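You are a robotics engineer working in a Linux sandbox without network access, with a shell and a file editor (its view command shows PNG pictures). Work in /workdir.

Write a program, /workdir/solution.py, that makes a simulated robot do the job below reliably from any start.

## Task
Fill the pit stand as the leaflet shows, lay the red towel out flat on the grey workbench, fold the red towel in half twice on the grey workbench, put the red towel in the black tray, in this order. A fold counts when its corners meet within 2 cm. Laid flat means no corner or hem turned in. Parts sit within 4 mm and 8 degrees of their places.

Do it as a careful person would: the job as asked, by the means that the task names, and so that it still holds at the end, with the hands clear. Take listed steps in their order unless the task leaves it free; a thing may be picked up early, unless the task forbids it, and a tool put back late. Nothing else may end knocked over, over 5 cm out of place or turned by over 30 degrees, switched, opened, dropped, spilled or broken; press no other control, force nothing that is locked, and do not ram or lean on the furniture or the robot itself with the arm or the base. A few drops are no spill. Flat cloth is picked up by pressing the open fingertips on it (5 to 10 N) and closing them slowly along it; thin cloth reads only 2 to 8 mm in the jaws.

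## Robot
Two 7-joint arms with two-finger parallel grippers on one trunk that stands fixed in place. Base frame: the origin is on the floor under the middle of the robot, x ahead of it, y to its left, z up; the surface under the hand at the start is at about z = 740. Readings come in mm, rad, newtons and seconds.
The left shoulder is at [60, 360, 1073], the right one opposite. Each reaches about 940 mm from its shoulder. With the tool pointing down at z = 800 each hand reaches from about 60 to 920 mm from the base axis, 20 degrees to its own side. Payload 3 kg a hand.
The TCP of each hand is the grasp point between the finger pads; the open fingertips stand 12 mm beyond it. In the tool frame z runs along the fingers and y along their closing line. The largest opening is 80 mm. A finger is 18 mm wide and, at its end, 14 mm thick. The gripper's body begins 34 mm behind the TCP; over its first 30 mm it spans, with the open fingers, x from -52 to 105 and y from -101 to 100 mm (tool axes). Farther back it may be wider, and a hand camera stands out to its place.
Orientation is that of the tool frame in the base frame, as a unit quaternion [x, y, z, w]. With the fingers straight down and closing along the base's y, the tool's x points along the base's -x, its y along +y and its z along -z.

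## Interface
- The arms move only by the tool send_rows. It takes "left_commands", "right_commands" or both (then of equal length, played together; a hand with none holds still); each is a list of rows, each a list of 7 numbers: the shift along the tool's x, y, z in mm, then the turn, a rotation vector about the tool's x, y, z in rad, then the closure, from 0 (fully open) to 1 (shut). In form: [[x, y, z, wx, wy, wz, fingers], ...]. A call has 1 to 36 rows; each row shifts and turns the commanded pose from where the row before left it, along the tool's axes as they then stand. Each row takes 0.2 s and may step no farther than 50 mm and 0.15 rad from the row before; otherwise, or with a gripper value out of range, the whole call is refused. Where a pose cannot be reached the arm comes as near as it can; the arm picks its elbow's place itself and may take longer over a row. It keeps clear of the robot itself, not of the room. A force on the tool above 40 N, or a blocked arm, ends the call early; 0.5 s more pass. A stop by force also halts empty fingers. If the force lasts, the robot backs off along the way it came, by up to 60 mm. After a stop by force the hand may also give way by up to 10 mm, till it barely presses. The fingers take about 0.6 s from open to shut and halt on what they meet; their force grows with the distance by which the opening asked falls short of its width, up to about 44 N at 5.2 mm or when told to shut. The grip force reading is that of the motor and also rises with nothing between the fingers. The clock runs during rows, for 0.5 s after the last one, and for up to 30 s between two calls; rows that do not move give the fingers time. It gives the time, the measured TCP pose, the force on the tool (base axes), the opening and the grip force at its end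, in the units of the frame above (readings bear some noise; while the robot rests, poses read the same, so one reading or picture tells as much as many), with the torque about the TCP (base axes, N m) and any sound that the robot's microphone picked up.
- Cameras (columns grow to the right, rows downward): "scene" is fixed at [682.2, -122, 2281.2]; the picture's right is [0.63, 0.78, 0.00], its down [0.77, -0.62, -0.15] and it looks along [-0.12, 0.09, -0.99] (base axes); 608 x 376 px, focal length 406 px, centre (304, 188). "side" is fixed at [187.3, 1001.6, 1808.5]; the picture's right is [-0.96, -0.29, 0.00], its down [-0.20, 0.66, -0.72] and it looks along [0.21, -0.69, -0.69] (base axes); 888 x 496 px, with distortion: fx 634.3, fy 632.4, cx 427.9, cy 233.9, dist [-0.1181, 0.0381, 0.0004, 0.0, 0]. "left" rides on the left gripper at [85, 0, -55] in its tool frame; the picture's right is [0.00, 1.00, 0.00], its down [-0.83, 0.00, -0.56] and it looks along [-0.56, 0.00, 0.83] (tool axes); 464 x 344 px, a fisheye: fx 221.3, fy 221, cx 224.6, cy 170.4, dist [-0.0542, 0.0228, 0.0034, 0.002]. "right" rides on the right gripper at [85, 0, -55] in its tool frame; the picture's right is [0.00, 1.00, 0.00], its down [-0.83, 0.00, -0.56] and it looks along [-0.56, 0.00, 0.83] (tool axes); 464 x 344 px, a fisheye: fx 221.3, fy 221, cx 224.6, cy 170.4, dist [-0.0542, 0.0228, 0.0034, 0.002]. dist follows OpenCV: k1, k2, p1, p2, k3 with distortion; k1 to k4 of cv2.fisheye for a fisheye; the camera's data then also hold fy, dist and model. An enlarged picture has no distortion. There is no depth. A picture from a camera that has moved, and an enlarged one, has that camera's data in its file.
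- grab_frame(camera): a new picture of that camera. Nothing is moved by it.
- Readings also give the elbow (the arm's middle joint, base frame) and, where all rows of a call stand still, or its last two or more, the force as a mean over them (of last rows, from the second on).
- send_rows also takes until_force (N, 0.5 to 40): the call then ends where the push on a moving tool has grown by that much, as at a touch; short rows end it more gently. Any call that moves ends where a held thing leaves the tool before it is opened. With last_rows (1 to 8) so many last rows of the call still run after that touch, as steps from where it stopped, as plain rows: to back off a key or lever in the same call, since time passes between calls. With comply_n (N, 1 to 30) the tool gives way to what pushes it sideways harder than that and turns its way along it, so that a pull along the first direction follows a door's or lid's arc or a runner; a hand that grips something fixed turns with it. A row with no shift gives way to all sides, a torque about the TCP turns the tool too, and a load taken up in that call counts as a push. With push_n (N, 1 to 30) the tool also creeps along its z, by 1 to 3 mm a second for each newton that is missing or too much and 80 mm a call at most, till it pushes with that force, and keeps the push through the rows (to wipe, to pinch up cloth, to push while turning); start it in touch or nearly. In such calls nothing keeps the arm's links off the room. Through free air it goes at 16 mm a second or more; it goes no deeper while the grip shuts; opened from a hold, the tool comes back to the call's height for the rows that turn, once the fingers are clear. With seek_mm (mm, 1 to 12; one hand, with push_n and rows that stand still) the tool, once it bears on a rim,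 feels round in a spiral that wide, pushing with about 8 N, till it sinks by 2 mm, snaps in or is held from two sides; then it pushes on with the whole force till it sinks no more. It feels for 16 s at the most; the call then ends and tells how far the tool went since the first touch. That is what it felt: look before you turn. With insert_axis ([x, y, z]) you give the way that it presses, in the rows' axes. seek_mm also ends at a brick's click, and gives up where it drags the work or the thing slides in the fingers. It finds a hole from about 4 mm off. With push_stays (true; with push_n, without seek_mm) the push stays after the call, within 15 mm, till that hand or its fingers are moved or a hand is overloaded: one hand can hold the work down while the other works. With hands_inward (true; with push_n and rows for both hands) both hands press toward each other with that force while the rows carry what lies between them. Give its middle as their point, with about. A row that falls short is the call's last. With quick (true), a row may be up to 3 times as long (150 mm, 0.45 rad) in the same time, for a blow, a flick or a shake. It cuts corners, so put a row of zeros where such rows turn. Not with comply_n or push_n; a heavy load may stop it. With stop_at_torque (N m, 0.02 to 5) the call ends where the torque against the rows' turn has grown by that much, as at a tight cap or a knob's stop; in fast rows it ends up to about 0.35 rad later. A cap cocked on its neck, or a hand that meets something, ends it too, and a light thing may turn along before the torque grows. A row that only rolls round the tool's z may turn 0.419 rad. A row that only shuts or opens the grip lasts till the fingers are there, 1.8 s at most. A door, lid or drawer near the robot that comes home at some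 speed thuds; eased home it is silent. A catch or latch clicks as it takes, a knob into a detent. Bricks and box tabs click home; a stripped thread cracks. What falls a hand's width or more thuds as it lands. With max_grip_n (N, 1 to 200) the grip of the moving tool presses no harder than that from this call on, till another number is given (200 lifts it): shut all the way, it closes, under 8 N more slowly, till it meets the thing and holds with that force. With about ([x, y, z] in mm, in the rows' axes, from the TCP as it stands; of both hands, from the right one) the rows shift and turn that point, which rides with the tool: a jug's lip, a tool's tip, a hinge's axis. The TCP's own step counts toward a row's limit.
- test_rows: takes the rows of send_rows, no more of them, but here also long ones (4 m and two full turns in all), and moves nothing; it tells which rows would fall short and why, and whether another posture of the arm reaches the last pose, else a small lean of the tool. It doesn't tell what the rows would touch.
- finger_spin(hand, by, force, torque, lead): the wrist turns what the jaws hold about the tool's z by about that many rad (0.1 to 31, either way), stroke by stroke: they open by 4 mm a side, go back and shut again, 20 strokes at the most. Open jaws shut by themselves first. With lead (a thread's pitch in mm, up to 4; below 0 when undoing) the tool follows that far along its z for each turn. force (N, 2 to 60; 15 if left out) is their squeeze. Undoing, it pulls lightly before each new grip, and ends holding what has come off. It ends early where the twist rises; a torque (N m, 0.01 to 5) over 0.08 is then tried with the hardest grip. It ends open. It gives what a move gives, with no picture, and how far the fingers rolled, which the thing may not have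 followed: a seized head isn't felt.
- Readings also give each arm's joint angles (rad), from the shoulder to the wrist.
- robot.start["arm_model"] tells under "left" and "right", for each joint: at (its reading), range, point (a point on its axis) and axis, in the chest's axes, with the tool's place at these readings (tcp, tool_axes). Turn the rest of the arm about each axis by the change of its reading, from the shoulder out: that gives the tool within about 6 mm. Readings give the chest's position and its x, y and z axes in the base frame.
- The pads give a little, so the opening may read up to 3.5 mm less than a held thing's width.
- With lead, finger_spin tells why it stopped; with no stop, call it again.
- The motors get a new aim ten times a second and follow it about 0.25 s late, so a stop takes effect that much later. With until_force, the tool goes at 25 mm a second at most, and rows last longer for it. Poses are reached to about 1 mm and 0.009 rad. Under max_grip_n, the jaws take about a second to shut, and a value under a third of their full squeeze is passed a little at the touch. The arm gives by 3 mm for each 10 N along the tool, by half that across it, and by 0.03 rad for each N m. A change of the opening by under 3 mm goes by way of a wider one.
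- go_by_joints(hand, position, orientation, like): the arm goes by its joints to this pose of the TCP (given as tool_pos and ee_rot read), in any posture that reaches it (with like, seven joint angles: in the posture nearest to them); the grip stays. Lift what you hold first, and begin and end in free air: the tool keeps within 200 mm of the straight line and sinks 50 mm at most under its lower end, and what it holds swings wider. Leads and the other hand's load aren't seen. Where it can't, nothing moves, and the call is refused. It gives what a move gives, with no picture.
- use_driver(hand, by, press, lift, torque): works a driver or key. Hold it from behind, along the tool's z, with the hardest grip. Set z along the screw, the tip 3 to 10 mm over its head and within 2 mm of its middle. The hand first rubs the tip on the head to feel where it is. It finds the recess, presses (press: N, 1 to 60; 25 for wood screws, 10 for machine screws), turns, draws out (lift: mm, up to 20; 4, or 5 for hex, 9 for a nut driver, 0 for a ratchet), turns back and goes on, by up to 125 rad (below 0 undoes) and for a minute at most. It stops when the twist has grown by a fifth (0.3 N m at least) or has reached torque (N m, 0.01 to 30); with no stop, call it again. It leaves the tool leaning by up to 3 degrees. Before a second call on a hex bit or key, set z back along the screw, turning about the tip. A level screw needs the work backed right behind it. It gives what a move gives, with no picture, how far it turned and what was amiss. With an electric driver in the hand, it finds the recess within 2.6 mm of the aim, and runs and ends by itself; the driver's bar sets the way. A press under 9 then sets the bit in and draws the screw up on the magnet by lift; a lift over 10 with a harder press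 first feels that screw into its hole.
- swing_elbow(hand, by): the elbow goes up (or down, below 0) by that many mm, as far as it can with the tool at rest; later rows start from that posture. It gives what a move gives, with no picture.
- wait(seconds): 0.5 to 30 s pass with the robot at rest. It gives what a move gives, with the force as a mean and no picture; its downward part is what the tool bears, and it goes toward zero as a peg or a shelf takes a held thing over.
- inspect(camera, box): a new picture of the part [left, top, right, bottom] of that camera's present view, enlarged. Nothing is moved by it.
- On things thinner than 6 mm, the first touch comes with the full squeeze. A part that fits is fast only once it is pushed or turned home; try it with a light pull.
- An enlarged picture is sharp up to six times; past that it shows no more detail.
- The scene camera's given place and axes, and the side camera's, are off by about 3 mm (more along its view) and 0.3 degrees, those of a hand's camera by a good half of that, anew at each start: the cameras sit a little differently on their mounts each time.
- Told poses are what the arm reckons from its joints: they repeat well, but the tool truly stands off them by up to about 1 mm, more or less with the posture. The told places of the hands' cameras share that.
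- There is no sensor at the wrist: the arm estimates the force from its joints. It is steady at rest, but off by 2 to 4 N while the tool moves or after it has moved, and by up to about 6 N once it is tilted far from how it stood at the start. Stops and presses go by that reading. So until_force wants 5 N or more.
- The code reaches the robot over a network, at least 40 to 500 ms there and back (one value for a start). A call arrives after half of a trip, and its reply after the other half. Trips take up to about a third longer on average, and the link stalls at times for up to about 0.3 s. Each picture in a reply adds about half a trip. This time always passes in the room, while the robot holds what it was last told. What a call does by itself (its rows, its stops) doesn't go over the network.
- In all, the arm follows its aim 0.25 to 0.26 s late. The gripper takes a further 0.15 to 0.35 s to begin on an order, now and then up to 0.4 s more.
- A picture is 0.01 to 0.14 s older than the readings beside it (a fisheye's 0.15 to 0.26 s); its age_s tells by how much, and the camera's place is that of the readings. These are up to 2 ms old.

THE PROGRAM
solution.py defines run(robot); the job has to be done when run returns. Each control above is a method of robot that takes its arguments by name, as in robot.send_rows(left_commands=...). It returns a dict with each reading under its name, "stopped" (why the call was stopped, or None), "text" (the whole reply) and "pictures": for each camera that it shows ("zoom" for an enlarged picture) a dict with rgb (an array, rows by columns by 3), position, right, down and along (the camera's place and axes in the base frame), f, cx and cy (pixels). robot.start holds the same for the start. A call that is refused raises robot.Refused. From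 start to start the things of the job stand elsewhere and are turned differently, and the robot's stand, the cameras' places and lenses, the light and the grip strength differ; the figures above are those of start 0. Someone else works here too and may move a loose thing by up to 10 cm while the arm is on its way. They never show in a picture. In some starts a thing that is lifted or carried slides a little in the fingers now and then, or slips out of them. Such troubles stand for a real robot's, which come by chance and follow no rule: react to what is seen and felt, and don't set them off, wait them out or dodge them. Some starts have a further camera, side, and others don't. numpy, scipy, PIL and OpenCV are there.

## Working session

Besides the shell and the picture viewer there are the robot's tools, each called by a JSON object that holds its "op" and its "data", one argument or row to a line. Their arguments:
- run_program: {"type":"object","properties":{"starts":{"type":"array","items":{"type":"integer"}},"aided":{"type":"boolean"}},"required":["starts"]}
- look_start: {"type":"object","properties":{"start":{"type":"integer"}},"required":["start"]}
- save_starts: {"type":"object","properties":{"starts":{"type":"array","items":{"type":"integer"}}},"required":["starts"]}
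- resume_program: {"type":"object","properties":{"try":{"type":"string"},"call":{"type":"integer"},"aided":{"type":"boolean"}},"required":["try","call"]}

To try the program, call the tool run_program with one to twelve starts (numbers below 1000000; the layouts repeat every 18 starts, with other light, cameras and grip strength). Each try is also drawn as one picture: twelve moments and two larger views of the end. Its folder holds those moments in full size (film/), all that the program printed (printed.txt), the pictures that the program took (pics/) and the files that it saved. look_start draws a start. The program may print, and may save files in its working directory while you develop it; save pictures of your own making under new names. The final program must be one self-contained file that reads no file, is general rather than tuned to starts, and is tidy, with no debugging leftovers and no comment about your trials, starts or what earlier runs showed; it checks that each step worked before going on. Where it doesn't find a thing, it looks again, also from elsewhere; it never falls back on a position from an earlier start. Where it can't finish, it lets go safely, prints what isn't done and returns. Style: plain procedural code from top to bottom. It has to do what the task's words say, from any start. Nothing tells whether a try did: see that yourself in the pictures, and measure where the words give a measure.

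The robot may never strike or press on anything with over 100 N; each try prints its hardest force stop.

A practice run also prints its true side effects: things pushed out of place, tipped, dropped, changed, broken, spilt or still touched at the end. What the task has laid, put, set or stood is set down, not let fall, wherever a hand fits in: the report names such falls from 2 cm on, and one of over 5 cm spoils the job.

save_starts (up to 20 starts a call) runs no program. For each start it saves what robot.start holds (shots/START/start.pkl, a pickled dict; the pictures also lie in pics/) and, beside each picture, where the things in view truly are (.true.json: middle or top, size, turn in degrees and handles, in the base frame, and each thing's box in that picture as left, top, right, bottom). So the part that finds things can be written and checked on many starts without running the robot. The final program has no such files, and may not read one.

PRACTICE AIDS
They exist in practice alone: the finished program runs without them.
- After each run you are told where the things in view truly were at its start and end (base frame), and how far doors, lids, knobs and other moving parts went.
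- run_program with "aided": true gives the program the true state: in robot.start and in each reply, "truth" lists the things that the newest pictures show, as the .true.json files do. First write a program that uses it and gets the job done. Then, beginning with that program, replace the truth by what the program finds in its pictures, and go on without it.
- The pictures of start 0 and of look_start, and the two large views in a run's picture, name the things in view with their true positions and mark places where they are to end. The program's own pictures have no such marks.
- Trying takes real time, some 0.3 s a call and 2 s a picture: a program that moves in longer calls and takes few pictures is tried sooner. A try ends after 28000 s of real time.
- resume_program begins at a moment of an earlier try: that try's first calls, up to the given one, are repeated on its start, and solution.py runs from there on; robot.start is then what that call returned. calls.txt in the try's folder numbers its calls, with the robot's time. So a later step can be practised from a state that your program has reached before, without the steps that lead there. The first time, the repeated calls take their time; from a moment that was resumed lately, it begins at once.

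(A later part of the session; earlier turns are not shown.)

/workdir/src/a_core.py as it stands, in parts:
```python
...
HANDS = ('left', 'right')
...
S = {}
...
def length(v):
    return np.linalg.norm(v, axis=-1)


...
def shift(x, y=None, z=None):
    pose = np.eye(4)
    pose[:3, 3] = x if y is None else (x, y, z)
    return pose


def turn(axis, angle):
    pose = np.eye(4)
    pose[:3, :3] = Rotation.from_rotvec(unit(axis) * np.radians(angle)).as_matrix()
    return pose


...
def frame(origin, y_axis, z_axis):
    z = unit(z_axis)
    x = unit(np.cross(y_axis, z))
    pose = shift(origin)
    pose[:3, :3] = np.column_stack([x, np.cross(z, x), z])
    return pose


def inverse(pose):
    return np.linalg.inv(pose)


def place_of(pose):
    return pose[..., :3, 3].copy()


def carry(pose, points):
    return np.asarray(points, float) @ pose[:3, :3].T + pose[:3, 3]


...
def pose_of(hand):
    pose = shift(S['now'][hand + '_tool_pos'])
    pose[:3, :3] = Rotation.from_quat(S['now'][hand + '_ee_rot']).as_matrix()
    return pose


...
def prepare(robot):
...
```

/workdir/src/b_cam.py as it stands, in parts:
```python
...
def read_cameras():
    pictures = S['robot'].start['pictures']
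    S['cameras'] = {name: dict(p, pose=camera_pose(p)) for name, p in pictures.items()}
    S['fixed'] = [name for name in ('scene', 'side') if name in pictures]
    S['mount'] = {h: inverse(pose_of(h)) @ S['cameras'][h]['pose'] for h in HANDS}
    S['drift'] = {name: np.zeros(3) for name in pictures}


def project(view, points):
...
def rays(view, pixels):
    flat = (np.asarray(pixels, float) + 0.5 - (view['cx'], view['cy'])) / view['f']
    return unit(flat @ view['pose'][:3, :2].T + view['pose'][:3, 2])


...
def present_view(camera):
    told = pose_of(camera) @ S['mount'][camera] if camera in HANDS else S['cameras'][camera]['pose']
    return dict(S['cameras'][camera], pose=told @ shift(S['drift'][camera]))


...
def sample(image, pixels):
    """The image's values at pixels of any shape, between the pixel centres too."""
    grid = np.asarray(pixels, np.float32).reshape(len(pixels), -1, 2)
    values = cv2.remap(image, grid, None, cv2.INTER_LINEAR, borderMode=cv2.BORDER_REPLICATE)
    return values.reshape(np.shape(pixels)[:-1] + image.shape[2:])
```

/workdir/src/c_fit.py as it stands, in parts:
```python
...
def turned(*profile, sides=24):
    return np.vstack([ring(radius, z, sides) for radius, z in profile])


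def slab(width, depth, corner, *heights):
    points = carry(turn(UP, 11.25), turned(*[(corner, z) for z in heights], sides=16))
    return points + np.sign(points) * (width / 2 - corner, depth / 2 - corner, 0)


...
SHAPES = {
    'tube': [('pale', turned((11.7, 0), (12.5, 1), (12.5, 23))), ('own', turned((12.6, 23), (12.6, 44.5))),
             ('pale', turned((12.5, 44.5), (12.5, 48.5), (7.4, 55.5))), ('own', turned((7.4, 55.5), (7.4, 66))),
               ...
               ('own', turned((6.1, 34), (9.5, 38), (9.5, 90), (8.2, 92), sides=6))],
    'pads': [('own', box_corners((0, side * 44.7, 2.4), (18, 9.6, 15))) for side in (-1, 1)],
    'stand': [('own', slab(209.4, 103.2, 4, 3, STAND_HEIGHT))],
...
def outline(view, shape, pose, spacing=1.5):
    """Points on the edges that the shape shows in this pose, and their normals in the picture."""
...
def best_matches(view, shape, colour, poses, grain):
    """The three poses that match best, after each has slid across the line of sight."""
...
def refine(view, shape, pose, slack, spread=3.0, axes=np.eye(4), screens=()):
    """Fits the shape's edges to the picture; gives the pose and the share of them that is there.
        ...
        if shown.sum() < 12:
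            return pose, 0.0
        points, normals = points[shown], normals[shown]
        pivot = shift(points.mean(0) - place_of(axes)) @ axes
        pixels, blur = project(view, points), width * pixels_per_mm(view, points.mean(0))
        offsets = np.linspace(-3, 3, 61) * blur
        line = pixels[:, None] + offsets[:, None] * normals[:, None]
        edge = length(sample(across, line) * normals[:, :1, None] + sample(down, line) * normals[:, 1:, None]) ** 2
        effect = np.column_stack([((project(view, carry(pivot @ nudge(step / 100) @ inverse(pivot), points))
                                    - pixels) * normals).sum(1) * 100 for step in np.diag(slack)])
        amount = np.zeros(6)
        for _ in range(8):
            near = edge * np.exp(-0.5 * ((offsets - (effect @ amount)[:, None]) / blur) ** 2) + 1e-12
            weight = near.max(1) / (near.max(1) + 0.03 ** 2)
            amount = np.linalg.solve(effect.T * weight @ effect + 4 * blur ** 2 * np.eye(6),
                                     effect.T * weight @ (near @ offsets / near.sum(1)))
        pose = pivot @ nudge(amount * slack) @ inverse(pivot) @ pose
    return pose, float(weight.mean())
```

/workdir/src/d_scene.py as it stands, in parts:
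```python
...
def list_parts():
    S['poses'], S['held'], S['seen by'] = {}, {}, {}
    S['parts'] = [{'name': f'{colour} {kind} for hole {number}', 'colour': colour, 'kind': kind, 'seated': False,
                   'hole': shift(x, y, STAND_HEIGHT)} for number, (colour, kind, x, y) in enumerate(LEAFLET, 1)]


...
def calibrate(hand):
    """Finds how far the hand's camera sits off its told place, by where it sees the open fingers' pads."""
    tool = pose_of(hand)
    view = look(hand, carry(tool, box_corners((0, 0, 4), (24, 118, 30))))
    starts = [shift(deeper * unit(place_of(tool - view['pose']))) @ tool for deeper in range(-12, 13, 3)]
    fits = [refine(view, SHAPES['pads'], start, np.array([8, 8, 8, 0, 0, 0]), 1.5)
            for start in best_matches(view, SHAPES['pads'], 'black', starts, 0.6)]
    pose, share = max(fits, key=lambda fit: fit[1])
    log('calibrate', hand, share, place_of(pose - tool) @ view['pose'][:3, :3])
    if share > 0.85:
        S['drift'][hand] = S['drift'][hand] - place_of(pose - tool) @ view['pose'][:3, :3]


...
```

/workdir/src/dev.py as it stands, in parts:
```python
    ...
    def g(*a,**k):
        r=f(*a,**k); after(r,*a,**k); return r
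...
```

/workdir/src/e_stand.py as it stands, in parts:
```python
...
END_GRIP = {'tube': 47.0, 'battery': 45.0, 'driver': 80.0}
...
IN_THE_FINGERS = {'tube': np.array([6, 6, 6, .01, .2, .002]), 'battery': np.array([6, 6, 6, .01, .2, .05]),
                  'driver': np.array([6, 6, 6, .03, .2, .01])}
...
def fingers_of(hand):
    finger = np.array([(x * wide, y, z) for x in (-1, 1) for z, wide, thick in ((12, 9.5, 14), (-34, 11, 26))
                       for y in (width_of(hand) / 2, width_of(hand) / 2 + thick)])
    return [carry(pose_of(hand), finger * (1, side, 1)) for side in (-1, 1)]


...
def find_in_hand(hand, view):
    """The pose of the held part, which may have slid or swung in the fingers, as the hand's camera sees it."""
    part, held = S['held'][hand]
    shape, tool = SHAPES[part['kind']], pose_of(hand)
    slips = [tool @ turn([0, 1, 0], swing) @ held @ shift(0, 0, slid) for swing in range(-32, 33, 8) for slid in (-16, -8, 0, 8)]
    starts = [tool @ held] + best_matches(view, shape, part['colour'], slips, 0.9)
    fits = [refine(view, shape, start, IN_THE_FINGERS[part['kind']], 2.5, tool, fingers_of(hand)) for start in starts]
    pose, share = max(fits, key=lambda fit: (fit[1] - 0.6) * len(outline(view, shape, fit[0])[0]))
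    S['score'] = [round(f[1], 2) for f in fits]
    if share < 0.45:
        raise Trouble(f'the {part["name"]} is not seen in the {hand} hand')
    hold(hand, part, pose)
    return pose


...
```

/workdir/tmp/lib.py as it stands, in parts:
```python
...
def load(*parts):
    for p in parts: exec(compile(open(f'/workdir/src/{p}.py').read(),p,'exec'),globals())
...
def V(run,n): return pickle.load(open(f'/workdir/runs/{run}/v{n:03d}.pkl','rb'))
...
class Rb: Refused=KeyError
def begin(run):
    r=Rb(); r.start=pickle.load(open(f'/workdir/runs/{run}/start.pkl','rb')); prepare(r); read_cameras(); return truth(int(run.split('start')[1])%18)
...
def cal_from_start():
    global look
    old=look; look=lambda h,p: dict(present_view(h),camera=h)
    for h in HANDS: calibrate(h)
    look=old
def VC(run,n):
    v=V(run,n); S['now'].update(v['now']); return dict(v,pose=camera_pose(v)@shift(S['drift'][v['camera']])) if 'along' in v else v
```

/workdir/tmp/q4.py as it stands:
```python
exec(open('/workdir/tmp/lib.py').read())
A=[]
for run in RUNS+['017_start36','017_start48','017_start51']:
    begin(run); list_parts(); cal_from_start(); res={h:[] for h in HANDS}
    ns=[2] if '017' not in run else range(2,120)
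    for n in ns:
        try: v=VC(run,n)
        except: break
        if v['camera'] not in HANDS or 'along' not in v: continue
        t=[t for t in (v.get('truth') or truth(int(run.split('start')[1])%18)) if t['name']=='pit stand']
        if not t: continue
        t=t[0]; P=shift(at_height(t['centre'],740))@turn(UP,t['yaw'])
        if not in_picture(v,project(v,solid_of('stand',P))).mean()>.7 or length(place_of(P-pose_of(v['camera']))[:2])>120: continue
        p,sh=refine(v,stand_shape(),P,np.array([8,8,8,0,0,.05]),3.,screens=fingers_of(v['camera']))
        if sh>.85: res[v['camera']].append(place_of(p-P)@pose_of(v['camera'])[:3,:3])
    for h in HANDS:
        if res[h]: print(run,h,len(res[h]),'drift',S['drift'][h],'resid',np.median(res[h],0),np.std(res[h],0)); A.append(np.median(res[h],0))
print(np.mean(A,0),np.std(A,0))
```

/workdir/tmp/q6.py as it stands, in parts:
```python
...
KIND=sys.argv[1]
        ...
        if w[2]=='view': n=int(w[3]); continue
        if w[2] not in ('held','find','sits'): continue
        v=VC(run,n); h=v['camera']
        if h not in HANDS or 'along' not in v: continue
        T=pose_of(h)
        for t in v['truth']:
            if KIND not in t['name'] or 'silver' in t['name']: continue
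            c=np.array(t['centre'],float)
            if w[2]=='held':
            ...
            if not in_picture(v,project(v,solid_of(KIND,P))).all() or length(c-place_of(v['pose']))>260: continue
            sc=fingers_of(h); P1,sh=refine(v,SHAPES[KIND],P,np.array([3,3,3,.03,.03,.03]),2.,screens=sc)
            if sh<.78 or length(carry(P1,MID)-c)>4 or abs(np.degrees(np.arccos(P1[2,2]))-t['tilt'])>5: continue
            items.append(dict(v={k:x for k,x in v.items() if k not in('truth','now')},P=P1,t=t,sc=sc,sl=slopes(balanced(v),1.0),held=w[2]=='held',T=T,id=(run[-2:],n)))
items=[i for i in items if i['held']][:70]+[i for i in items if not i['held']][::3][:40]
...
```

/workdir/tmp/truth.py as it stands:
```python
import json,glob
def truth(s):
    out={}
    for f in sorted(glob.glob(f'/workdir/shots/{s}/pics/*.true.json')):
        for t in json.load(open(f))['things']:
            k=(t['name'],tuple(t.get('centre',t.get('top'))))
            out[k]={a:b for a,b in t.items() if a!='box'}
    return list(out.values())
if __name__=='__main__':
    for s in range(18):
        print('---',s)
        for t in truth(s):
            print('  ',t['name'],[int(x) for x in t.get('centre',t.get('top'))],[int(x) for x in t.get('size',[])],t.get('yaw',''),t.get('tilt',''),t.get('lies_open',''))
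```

View /workdir/tmp/driver.png

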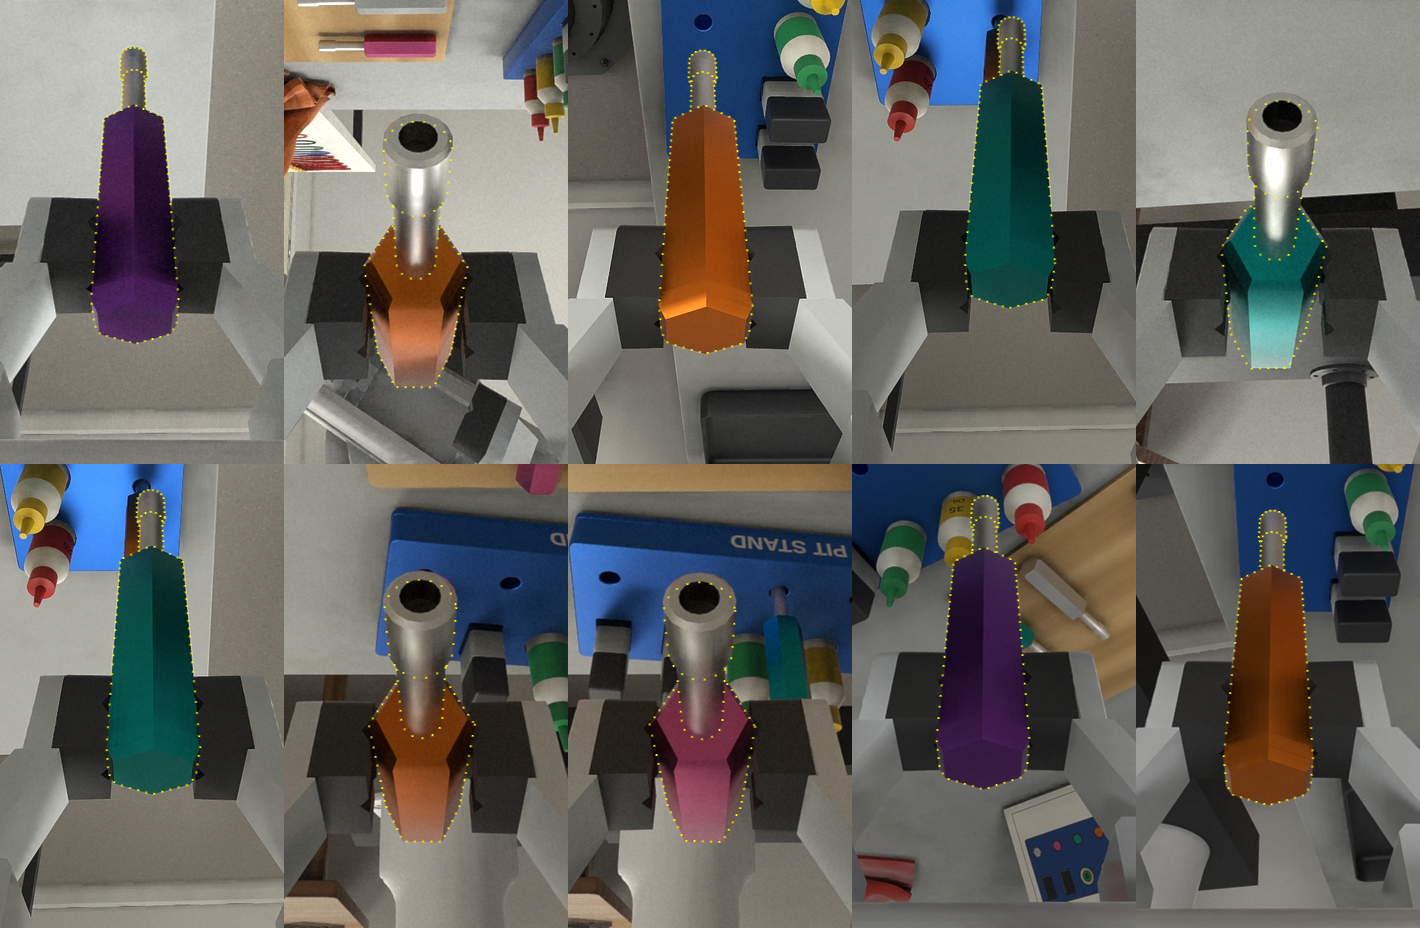

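```bash
cd /workdir && python3 - <<'E'
def rep(a,b,n=1):
    global s
    assert s.count(a)>=1,a
    s=s.replace(a,b) if n==0 else s.replace(a,b,n)
p='src/c_fit.py'; s=open(p).read()
a=s.index("    'tube': [('pale'"); b=s.index("    'pads':")
s=s[:a]+'''    'tube': [('pale', turned((11.7, 0), (12.6, 1), (12.6, 22.3))), ('own', turned((12.7, 22.3), (12.7, 44.2))),
             ('pale', turned((12.6, 44.2), (12.6, 47.7), (7.5, 55.3))), ('own', turned((7.5, 55.3), (7.5, 65.5))),
             ('own', turned((3, 65.5), (1.6, 78.4)))],
    'battery': [('own', np.vstack([slab(16.1, 31.3, 1.8, 0), slab(17.8, 33, 2.6, 0.8, 21)])),
                ('pale', slab(18.3, 33.5, 2.6, 21, 37)),
                ('own', np.vstack([slab(17.8, 33, 2.6, 37, 57.2), slab(16.1, 31.3, 1.8, 58.1)]))],
    'driver': [('pale', turned((3.8, 0), (4.5, 0.7), (4.5, 10.5), (3.6, 12.5))), ('pale', turned((3.6, 12.5), (3.6, 34.3))),
               ('own', turned((7, 34.3), (9.6, 37.2), (9.6, 89.2), (8, 91.5), sides=6))],
'''+s[b:]
open(p,'w').write(s)
p='tmp/q6.py'; s=open(p).read()
rep("('held','find','sits')","('held','find','sits','line_up')")
rep("        v=VC(run,n); h=v['camera']\n","        v=VC(run,n); h=v['camera']\n        if w[2]=='line_up':\n            if n%3 and KIND=='driver': continue\n            w[2]='held'; l=lastheld\n        elif w[2]=='held': lastheld=l\n")
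rep(" or 'silver' in t['name']","")
rep("id=(run[-2:],n)","id=(run,n)")
rep("[:70]","[:140]")
rep("np.array([3,3,3,.03,.03,.03]),2.,","np.array([3,3,3,.01,.01,.03]),1.,")
s+="pickle.dump([(i['id'],i['t']['name'],i['P']) for i in hs],open(f'/workdir/tmp/held_{KIND}.pkl','wb'))\n"
open(p,'w').write(s)
E
(OMP_NUM_THREADS=1 python3 tmp/q6.py driver > tmp/o1 2>&1 &  (OMP_NUM_THREADS=1 python3 tmp/q6.py battery;OMP_NUM_THREADS=1 python3 tmp/q6.py tube) > tmp/o2 2>&1; wait); cat tmp/o1 tmp/o2 | grep -v old
cat > tmp/q7.py <<'E'
exec(open('/workdir/tmp/lib.py').read())
if len(sys.argv)>1: exec(open(sys.argv[1]).read())
rng=np.random.default_rng(0); cur=None; R={}; t0=time.time()
for kind in ('driver','battery','tube'):
    for (run,n),name,P in pickle.load(open(f'/workdir/tmp/held_{kind}.pkl','rb'))[::2 if kind=='driver' else 3]:
        if run!=cur: begin(run); list_parts(); cal_from_start(); cur=run
        v=VC(run,n); h=v['camera']; T=pose_of(h); part=[p for p in S['parts'] if p['kind']==kind and (p['colour'] in name or kind=='battery')][0]; H=inverse(T)@P
        for tag,a,b in (('small',.7,1.),('slip',4,8)):
            H0=turn([0,1,0],rng.normal()*b)@shift(rng.normal()*a,0,rng.normal()*a)@H; S['held'][h]=part,H0
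            try: Q=inverse(T)@find_in_hand(h,v)
            except Trouble: Q=shift(99,0,0)
            end=abs(H[2,2])>.7; pt=[0,0,0 if end else END_GRIP[kind]]; d=carry(Q,pt)-carry(H,pt)
            R.setdefault((kind,'end' if end else 'side',tag),[]).append([length(d),np.degrees(np.arccos(min(1,Q[:3,2]@H[:3,2]))),max(S['score']),int(run[-2:]),n])
for k,r in R.items():
    r=np.array(r); print(k,len(r),'pos',np.percentile(r[:,0],[50,90,100]),'ang',np.percentile(r[:,1],[50,90,100]),'share',np.percentile(r[:,2],[0,50]),r[r[:,0]>3,3:].astype(int).tolist()[:5])
print(time.time()-t0)
E
python3 tmp/q7.py
```

```text
101 93
[ 4.4 10.   3.5 34.   6.1 38.   9.5 90.   8.2 92.   0. ]
[ 4.49 10.61  3.6  34.54  7.28 37.47  9.59 89.6   7.95 91.85  0.17]
new 0 43 [-1.39 -0.01  2.06 -1.19  0.83 -1.48  1.42  1.01] [2.65 0.38 4.13 2.56 0.04 2.95 0.54 2.76]
new 1 50 [ 0.73  0.04  0.02  1.49  0.91 -0.25  0.66  0.33] [2.89 0.21 1.65 5.17 0.03 1.25 0.58 1.7 ]
36 31
[18.  33.   2.4  1.1 20.  36.  58.   0.2  0. ]
[17.65 32.93  2.44  0.73 20.83 36.82 57.95  0.56 -0.1 ]
new 1 31 [ 0.2   0.01  0.05  0.29  0.96  0.13  0.77 -0.21] [1.02 0.02 0.27 1.52 0.04 0.46 0.74 0.43]
90 77
[12.5 11.7 23.  44.5 48.5  7.4 55.5 66.   2.8  1.4 78.   0. ]
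[12.63 11.7  22.57 44.47 47.93  7.47 55.63 65.8   2.98  1.71 77.95  0.26]
new 0 2 [ 0.24  0.01 -0.27  0.23  0.95  0.21  0.58  0.03] [0.26 0.01 0.27 0.24 0.02 0.52 0.33 0.04]
new 1 75 [0.78 0.   0.02 0.83 0.92 0.12 0.02 0.13] [2.32 0.08 0.38 2.11 0.04 1.26 0.68 0.49]
('driver', 'side', 'small') 23 pos [ 0.87  6.11 14.1 ] ang [ 0.21  6.06 10.83] share [0.75 0.83] [[36, 109], [36, 192], [48, 94], [48, 112], [51, 80]]
('driver', 'side', 'slip') 23 pos [ 0.99  6.54 14.17] ang [0.23 6.12 8.83] share [0.76 0.84] [[36, 109], [36, 192], [48, 112], [51, 65], [51, 80]]
('driver', 'end', 'small') 24 pos [1.08 7.07 9.45] ang [ 1.65  9.   15.68] share [0.82 0.92] [[36, 51], [36, 195], [48, 84], [48, 90], [51, 60]]
('driver', 'end', 'slip') 24 pos [ 2.74  8.95 11.04] ang [ 3.9  15.06 16.39] share [0.8  0.92] [[36, 51], [36, 98], [36, 195], [48, 84], [48, 90]]
('battery', 'end', 'small') 11 pos [0.14 0.21 5.92] ang [0.06 0.08 8.55] share [0.76 0.97] [[51, 43]]
('battery', 'end', 'slip') 11 pos [ 0.13  0.2  44.67] ang [ 0.06  0.08 45.88] share [0.94 0.97] [[51, 43]]
('tube', 'end', 'small') 26 pos [0.3  3.26 7.54] ang [0.19 2.89 6.56] share [0.81 0.93] [[48, 30], [48, 33], [48, 36]]
('tube', 'end', 'slip') 26 pos [0.29 3.28 7.55] ang [0.19 2.92 6.61] share [0.82 0.93] [[48, 30], [48, 33], [48, 36]]
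51.563738107681274
```

```bash
cd /workdir && python3 - <<'E'
def rep(a,b,n=1):
    global s
    assert s.count(a)>=1,a
    s=s.replace(a,b) if n==0 else s.replace(a,b,n)
p='src/c_fit.py'; s=open(p).read()
rep('''        effect = np.column_stack([((project''','''        crest = ndimage.maximum_filter1d(edge, 1 + 2 * int(np.ceil(20 / blur))) + 1e-12
        edge = (edge / crest) ** 3 * crest / (crest + 0.02 ** 2)
        effect = np.column_stack([((project''')
rep("            weight = near.max(1) / (near.max(1) + 0.03 ** 2)\n","            weight = near.max(1)\n")
rep("+ 4 * blur ** 2 * np.eye(6)","+ 8 * blur ** 2 * np.eye(6)")
open(p,'w').write(s)
p='src/e_stand.py'; s=open(p).read()
a=s.index("    starts = [tool @ held] +"); b=s.index("    S['score'] = [round")
s=s[:a]+'''    starts = [(tool @ held, 0.8), (tool @ held, 2.5)] + [(p, 1.2) for p in best_matches(view, shape, part['colour'], slips, 0.7)]
    fits = [refine(view, shape, start, IN_THE_FINGERS[part['kind']], spread, tool, fingers_of(hand)) for start, spread in starts]
    pose, share = max(fits, key=lambda fit: (fit[1] - 0.3 + 0.02 * (fit is fits[0])) * len(outline(view, shape, fit[0])[0]))
'''+s[b:]
open(p,'w').write(s)
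E
python3 tmp/q7.py
```

```text
('driver', 'side', 'small') 23 pos [3.15 3.81 5.85] ang [0.36 2.62 2.96] share [0.62 0.78] [[36, 44], [36, 68], [36, 77], [36, 96], [36, 109]]
('driver', 'side', 'slip') 23 pos [3.16 6.62 8.2 ] ang [1.04 3.28 5.88] share [0.57 0.69] [[36, 44], [36, 68], [36, 77], [36, 109], [36, 130]]
('driver', 'end', 'small') 24 pos [3.26 3.55 3.58] ang [0.48 2.26 3.46] share [0.76 0.86] [[36, 98], [36, 115], [36, 174], [36, 187], [36, 195]]
('driver', 'end', 'slip') 24 pos [3.29 3.51 3.57] ang [0.39 1.62 3.46] share [0.76 0.87] [[36, 98], [36, 115], [36, 168], [36, 174], [36, 187]]
('battery', 'end', 'small') 11 pos [3.19 3.52 3.54] ang [0.11 0.18 0.33] share [0.91 0.94] [[36, 33], [36, 37], [36, 27], [36, 32], [36, 36]]
('battery', 'end', 'slip') 11 pos [3.18 3.52 3.54] ang [0.11 0.18 0.33] share [0.91 0.94] [[36, 33], [36, 37], [36, 27], [36, 32], [36, 36]]
('tube', 'end', 'small') 26 pos [3.16 3.53 3.55] ang [0.13 0.25 0.42] share [0.78 0.91] [[36, 4], [36, 8], [36, 11], [36, 17], [36, 20]]
('tube', 'end', 'slip') 26 pos [3.17 3.52 3.55] ang [0.13 0.27 0.43] share [0.78 0.91] [[36, 4], [36, 8], [36, 11], [36, 17], [36, 20]]
53.82549738883972
```

```bash
cd /workdir && cat > tmp/q8.py <<'E'
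exec(open('/workdir/tmp/lib.py').read())
L=[]
def log(*a): L.append([a[2],*a[3]])
files=[f'/workdir/shots/{s}/start.pkl' for s in range(18)]+sorted(glob.glob('/workdir/runs/01[457]*/start.pkl'))
for f in files:
    r=Rb(); r.start=pickle.load(open(f,'rb')); prepare(r); read_cameras(); cal_from_start()
L=np.array(L); print(np.sort(L[:,0])); o=np.argsort(L[:,0])[:5]; print(L[o],[files[i//2] for i in o]); g=L[L[:,0]>.6]; print(g.mean(0),g.std(0),abs(g).max(0))
E
python3 tmp/q8.py; sed -i 's/if share > 0.85:/if share > 0.6:/' src/d_scene.py; python3 tmp/q7.py
```

```text
[0.33 0.34 0.34 0.34 0.36 0.36 0.37 0.38 0.38 0.38 0.38 0.38 0.38 0.39 0.39 0.4  0.4  0.4  0.41 0.41 0.41 0.41 0.41 0.41 0.42 0.42 0.42 0.42 0.42 0.43 0.43 0.43 0.43 0.43 0.43 0.44 0.44 0.44 0.44
 0.45 0.45 0.45 0.45 0.45 0.45 0.46 0.46 0.46 0.46 0.47 0.47 0.47 0.48 0.48 0.48 0.48 0.48 0.48 0.49 0.49 0.5  0.53 0.57 0.8  0.81 0.81 0.81 0.81]
[[ 0.33 -2.87  5.4  -4.83]
 [ 0.34 -2.17  6.09 -7.49]
 [ 0.34  0.14  3.69 -9.39]
 [ 0.34  2.13  5.86 -9.44]
 [ 0.36  1.18  6.33 -6.45]] ['/workdir/shots/12/start.pkl', '/workdir/shots/15/start.pkl', '/workdir/shots/5/start.pkl', '/workdir/runs/017_start48/start.pkl', '/workdir/runs/015_start24/start.pkl']
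[ 0.81  0.25  2.18 -1.05] [0.   0.84 0.61 0.25] [0.81 1.32 3.25 1.36]
('driver', 'side', 'small') 23 pos [3.08 3.52 5.85] ang [0.31 2.44 2.84] share [0.61 0.78] [[36, 44], [36, 68], [36, 77], [36, 96], [36, 109]]
('driver', 'side', 'slip') 23 pos [ 3.16  5.88 15.23] ang [ 0.5   2.58 14.81] share [0.57 0.69] [[36, 44], [36, 68], [36, 77], [36, 109], [36, 130]]
('driver', 'end', 'small') 24 pos [3.26 3.55 3.58] ang [0.48 2.26 3.46] share [0.76 0.86] [[36, 98], [36, 115], [36, 174], [36, 187], [36, 195]]
('driver', 'end', 'slip') 24 pos [3.29 3.51 3.57] ang [0.39 1.62 3.46] share [0.76 0.87] [[36, 98], [36, 115], [36, 168], [36, 174], [36, 187]]
('battery', 'end', 'small') 11 pos [3.19 3.52 3.54] ang [0.11 0.18 0.33] share [0.91 0.94] [[36, 33], [36, 37], [36, 27], [36, 32], [36, 36]]
('battery', 'end', 'slip') 11 pos [3.18 3.52 3.54] ang [0.11 0.18 0.33] share [0.91 0.94] [[36, 33], [36, 37], [36, 27], [36, 32], [36, 36]]
('tube', 'end', 'small') 26 pos [3.16 3.53 3.55] ang [0.13 0.25 0.42] share [0.78 0.91] [[36, 4], [36, 8], [36, 11], [36, 17], [36, 20]]
('tube', 'end', 'slip') 26 pos [3.17 3.52 3.55] ang [0.13 0.27 0.43] share [0.78 0.91] [[36, 4], [36, 8], [36, 11], [36, 17], [36, 20]]
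50.79698348045349
```

```bash
cd /workdir && cat >> tmp/lib.py <<'E'
def fake_look(h,pts):
    w=present_view(h); eye=place_of(w['pose']); v=dict(camera=h,pose=frame(eye,w['pose'][:3,1],np.mean(pts,0)-eye),f=300.,cx=232.,cy=232.)
    v['rgb']=sample(w['rgb'],project(w,eye+100*rays(v,np.dstack(np.meshgrid(np.arange(464),np.arange(464)))))); return v
def cal_from_start():
    global look
    old=look; look=fake_look
    for h in HANDS: calibrate(h)
    look=old
E
python3 tmp/q8.py
```

```text
[0.68 0.68 0.68 0.68 0.68 0.69 0.69 0.69 0.69 0.69 0.69 0.69 0.7  0.7  0.7  0.7  0.7  0.7  0.7  0.7  0.7  0.7  0.7  0.7  0.7  0.71 0.71 0.71 0.71 0.71 0.71 0.71 0.71 0.71 0.71 0.71 0.71 0.71 0.71
 0.71 0.71 0.72 0.72 0.72 0.72 0.72 0.72 0.72 0.72 0.72 0.72 0.73 0.73 0.73 0.73 0.73 0.73 0.73 0.73 0.73 0.73 0.73 0.74 0.75 0.75 0.75 0.76 0.76]
[[ 0.68 -0.03 -0.99  0.69]
 [ 0.68 -0.3  -0.84  1.19]
 [ 0.68  1.12 -3.59  3.21]
 [ 0.68 -0.3  -1.61 -0.05]
 [ 0.68 -0.   -0.18  1.34]] ['/workdir/shots/14/start.pkl', '/workdir/shots/16/start.pkl', '/workdir/runs/015_start33/start.pkl', '/workdir/shots/8/start.pkl', '/workdir/runs/014_start18/start.pkl']
[ 0.71 -0.03 -0.07  1.13] [0.02 1.26 1.41 1.78] [0.76 2.88 3.59 6.82]
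```

```bash
cd /workdir && sed -i 's/side \* 44.7, 2.4), (18, 9.6, 15)/side * 44.5, 2.4), (18, 9.1, 14.7)/' src/c_fit.py && sed -i 's/if sh>.85/if sh>.6/' tmp/q4.py && (python3 tmp/q8.py | tail -1; python3 tmp/q4.py | tail -5) > tmp/o1 & cd /workdir; sleep 1; python3 tmp/q7.py; wait; cat tmp/o1
```

```text
('driver', 'side', 'small') 23 pos [1.13 4.02 5.3 ] ang [ 0.32  2.86 14.28] share [0.6  0.77] [[48, 94], [48, 112], [51, 65], [51, 80], [51, 157]]
('driver', 'side', 'slip') 23 pos [1.8  5.72 8.12] ang [0.53 3.77 9.31] share [0.55 0.76] [[36, 77], [36, 109], [48, 79], [48, 94], [48, 112]]
('driver', 'end', 'small') 24 pos [1.15 1.45 2.65] ang [0.42 0.95 2.5 ] share [0.76 0.88] []
('driver', 'end', 'slip') 24 pos [1.22 2.07 9.98] ang [0.44 1.56 9.98] share [0.73 0.87] [[48, 84]]
('battery', 'end', 'small') 11 pos [1.03 1.45 1.45] ang [0.06 0.16 0.33] share [0.92 0.95] []
('battery', 'end', 'slip') 11 pos [1.02 1.45 1.45] ang [0.07 0.16 0.33] share [0.92 0.95] []
('tube', 'end', 'small') 26 pos [0.87 1.17 1.24] ang [0.14 0.27 0.41] share [0.78 0.91] []
('tube', 'end', 'slip') 26 pos [0.87 1.17 1.26] ang [0.19 0.3  0.41] share [0.78 0.91] []
54.87871956825256
[ 0.74 -0.03 -0.03  0.2 ] [0.02 1.24 1.4  1.77] [0.78 2.85 3.48 5.87]
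017_start48 left 21 drift [ 0.7  -0.06  1.49] resid [ 0.12 -0.92 -0.26] [0.61 0.82 0.47]
017_start48 right 9 drift [-2.23 -1.32  1.6 ] resid [ 2.65  1.3  -0.47] [0.42 0.11 0.6 ]
017_start51 left 7 drift [ 2.07  1.39 -1.6 ] resid [-1.33  0.45  0.11] [1.19 0.37 0.34]
017_start51 right 1 drift [ 0.98 -2.07  1.45] resid [1.19 2.96 0.56] [0. 0. 0.]
[-0.13  0.57  0.04] [1.16 1.   0.56]
```

```bash
cd /workdir && cat > tmp/lg <<'E'
#!/bin/bash
# lg run from to [exclude]
awk -v a=$2 -v b=$3 '$1+0>a && $1+0<b' /workdir/runs/$1/log.txt | sed 's/np.float64//g; s/ for hole//; s/; the commanded.*//; s/array//g; s/the force on the tool changed by as much as was asked/touch/' | grep -v -E "${4:-PART|plan}" | cut -c1-190 | awk '/ view /{v=$4; next} {print v, $0}' | sed -E 's/ +/ /g'
E
chmod +x tmp/lg; tmp/lg 017_start51 905 990 'PART|plan'; tmp/lg 017_start51 1183 1196; tmp/lg 017_start48 255 445; python3 - <<'E'
exec(open('/workdir/tmp/lib.py').read())
for run,name,rng in (('017_start51','teal',range(150,165)),('017_start48','battery',range(39,60))):
  for n in rng:
    v=V(run,n); print(n,v['now']['time_s'],[(t['centre'],t['yaw'],t['tilt']) for t in v['truth'] if name in t['name'] and t['centre'][1]<300],v['now']['left_width'],v['now']['right_width'])
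E
```

```text
149 918.9 #577 find teal driver 8 right 0.94 (([412.7, -71.6, 748.3]), ([-1., -0., 0.]))
150 922.3 #580 find teal driver 8 right 0.90 (([412.1, -71.6, 748.3]), ([-1., -0., 0.]))
151 929.9 #585 held right [0.8, 0.75, 0.75, 0.77] w 17.8 [47.5 1.3 -8.9] [-55.2 -0.3 15.2]
151 935.2 #586 >> go_by_joints heard: thud, thud
151 936.1 #587 >> go_by_joints stopped (right hand): the held thing left the tool
151 936.1 #587 TROUBLE stopped (right hand): the held thing left the tool
152 942.6 #606 find teal driver 8 scene 0.00 None
153 942.6 #618 find teal driver 8 side 0.47 None
154 957.9 #625 find teal driver 8 left 0.36 None
155 962.7 #630 find teal driver 8 left 0.76 (([ 398.9, -169.9, 748.3]), ([-1. , 0.1, 0. ]))
156 974.6 #633 find teal driver 8 right 0.94 (([ 397.3, -175.7, 748.3]), ([-1. , 0.1, 0. ]))
157 982.5 #638 held right [0.82, 0.79, 0.78, 0.75] w 17.8 [46. 2.1 -6.9] [-55.3 -1.4 15.1]
157 987.7 #639 >> go_by_joints heard: thud
157 987.7 #639 >> go_by_joints stopped (right hand): the held thing left the tool
157 987.7 #639 TROUBLE stopped (right hand): the held thing left the tool
175 1186.8 #777 find pink driver 9 left 0.96 (([494.3, 390.2, 748.3]), ([0.5, 0.9, 0. ]))
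175 1195.1 #781 >> send_rows stopped in row 6 (left hand): the held thing left the tool
175 1195.1 #781 TROUBLE stopped in row 6 (left hand): the held thing left the tool
45 255.9 #139 sits [0.4 0.8] 0.91 spin 0.2
46 259.9 #142 find black battery 4 left 0.82 (([702.4, 134.3, 756.5]), ([-0.4, -0.9, 0. ]))
46 267.9 #146 TROUBLE the black battery 4 is not in the left hand
47 275.2 #163 find black battery 4 scene 0.87 (([701.3, 186.5, 762.5]), ([0., 1., 0.]))
48 287.9 #167 find black battery 4 right 0.90 (([698.2, 188.4, 762.5]), ([0., 1., 0.]))
49 296.6 #172 held right [0.97, 0.97, 0.97, 0.97] w 17.9 [12.3 2.5 -9.1] [-41.3 -0.8 39.7]
50 303.8 #175 held right [0.81, 0.84, 0.85, 0.98] w 17.9 [12.7 2.2 -7.5] [-52.7 0. 22.5]
50 303.8 #175 TROUBLE the black battery 4 has slid too far in the fingers
50 319.4 #183 >> send_rows stopped in row 8 (right hand): touch
51 324.8 #188 find black battery 4 right 0.90 (([515.9, 0.4, 756.5]), ([-0.8, -0.6, 0. ]))
52 331.5 #191 find black battery 4 right 0.92 (([520.9, -4.3, 756.5]), ([-0.8, -0.6, 0. ]))
53 339.5 #196 held right [0.83, 0.87, 0.9, 0.83] w 17.9 [ 8.7 3.6 -5.1] [-41.4 -1.6 39.6]
54 346.9 #199 held right [0.99, 0.99, 0.99, 0.99] w 17.9 [10.3 2.2 -3.9] [-52.6 -0.1 22.7]
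54 346.9 #199 TROUBLE the black battery 4 has slid too far in the fingers
54 362.5 #207 >> send_rows stopped in row 8 (right hand): touch
55 368.1 #212 find black battery 4 right 0.89 (([512.3, -2.1, 756.5]), ([0.8, 0.6, 0. ]))
56 376.1 #217 held right [0.9, 0.98, 0.9, 0.9] w 17.9 [ 9.6 1.4 -4.4] [-40.6 -0.5 40.5]
57 385.8 #222 held right [0.99, 0.99, 0.99, 0.72] w 17.9 [10. 1.6 -4.6] [-40.6 -0.4 40.4]
57 390.4 #224 >> send_rows stopped in row 11 (left hand): touch
57 390.4 #224 TROUBLE the hands met
58 420.1 #242 find black battery 4 left 0.91 (([514.4, -20.5, 756.5]), ([0.3, 1. , 0. ]))
59 431.0 #248 find black battery 4 right 0.82 (([511.3, -20.4, 756.5]), ([-0.3, -1. , 0. ]))
60 436.7 #251 find black battery 4 right 0.90 (([518. , -21.3, 756.5]), ([0.3, 1. , 0. ]))
61 442.4 #254 find black battery 4 right 0.83 (([511.2, -20.2, 756.5]), ([-0.3, -1. , 0. ]))
150 922.3 [([413.0, -70.0, 748.0], 93.0, 90)] 28.8 35.9
151 929.9 [([413.0, -71.0, 874.0], 93.0, 90)] 28.8 17.8
152 942.6 [([399.0, -174.0, 748.0], 83.0, 90)] 28.8 30.0
153 942.6 [([399.0, -174.0, 748.0], 83.0, 90)] 28.8 30.0
154 957.9 [([399.0, -174.0, 748.0], 83.0, 90)] 28.8 30.0
155 962.7 [([399.0, -174.0, 748.0], 83.0, 90)] 28.8 30.0
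156 974.6 [([399.0, -174.0, 748.0], 83.0, 90)] 28.8 30.0
157 982.5 [([398.0, -176.0, 873.0], 81.0, 90)] 28.8 17.8
158 994.2 [([432.0, -194.0, 748.0], -90.0, 90)] 28.8 30.0
159 994.2 [([432.0, -194.0, 748.0], -90.0, 90)] 28.8 30.0
160 1010.1 [([432.0, -194.0, 748.0], -90.0, 90)] 28.8 30.0
161 1015.1 [([432.0, -194.0, 748.0], -90.0, 90)] 28.8 30.0
162 1021.5 [([432.0, -194.0, 748.0], -90.0, 90)] 28.8 30.0
163 1029.7 [([432.0, -194.0, 748.0], -90.0, 90)] 17.8 30.0
164 1055.8 [([432.0, -194.0, 748.0], -90.0, 90)] 30.8 30.0
39 236.8 [([702.0, 137.0, 756.0], 154.0, 90)] 23.8 80.1
40 240.0 [([702.0, 137.0, 756.0], 154.0, 90)] 23.8 80.1
41 240.0 [([702.0, 137.0, 756.0], 154.0, 90)] 23.8 80.1
42 242.9 [([702.0, 137.0, 756.0], 154.0, 90)] 23.8 80.1
43 244.3 [([702.0, 137.0, 756.0], 154.0, 90)] 23.8 80.1
44 246.8 [([702.0, 137.0, 756.0], 154.0, 90)] 23.8 80.1
45 255.9 [([702.0, 137.0, 756.0], 154.0, 90)] 31.6 80.1
46 259.9 [([702.0, 137.0, 756.0], 154.0, 90)] 31.6 80.1
47 275.2 [([701.0, 188.0, 762.0], 180.0, 90)] 30.0 80.1
48 287.9 [([701.0, 188.0, 762.0], 180.0, 90)] 30.0 80.1
49 296.6 [([698.0, 188.0, 887.0], 179.0, 90)] 30.0 17.9
50 303.8 [([515.0, 14.0, 912.0], 180.0, 113)] 30.0 17.9
51 324.8 [([518.0, -1.0, 756.0], 130.0, 90)] 43.1 30.8
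52 331.5 [([518.0, -1.0, 756.0], 130.0, 90)] 43.1 30.8
53 339.5 [([520.0, -6.0, 882.0], 130.0, 90)] 43.1 17.9
54 346.9 [([515.0, 14.0, 914.0], 0.0, 60)] 43.1 17.9
55 368.1 [([513.0, -5.0, 756.0], -50.0, 90)] 56.0 30.8
56 376.1 [([511.0, -4.0, 882.0], -50.0, 90)] 56.0 17.9
57 385.8 [([520.0, 13.0, 912.0], -20.0, 60)] 56.0 17.9
58 420.1 [([514.0, -20.0, 756.0], -15.0, 90)] 61.9 30.8
59 431.0 [([514.0, -20.0, 756.0], -15.0, 90)] 61.9 30.8
```

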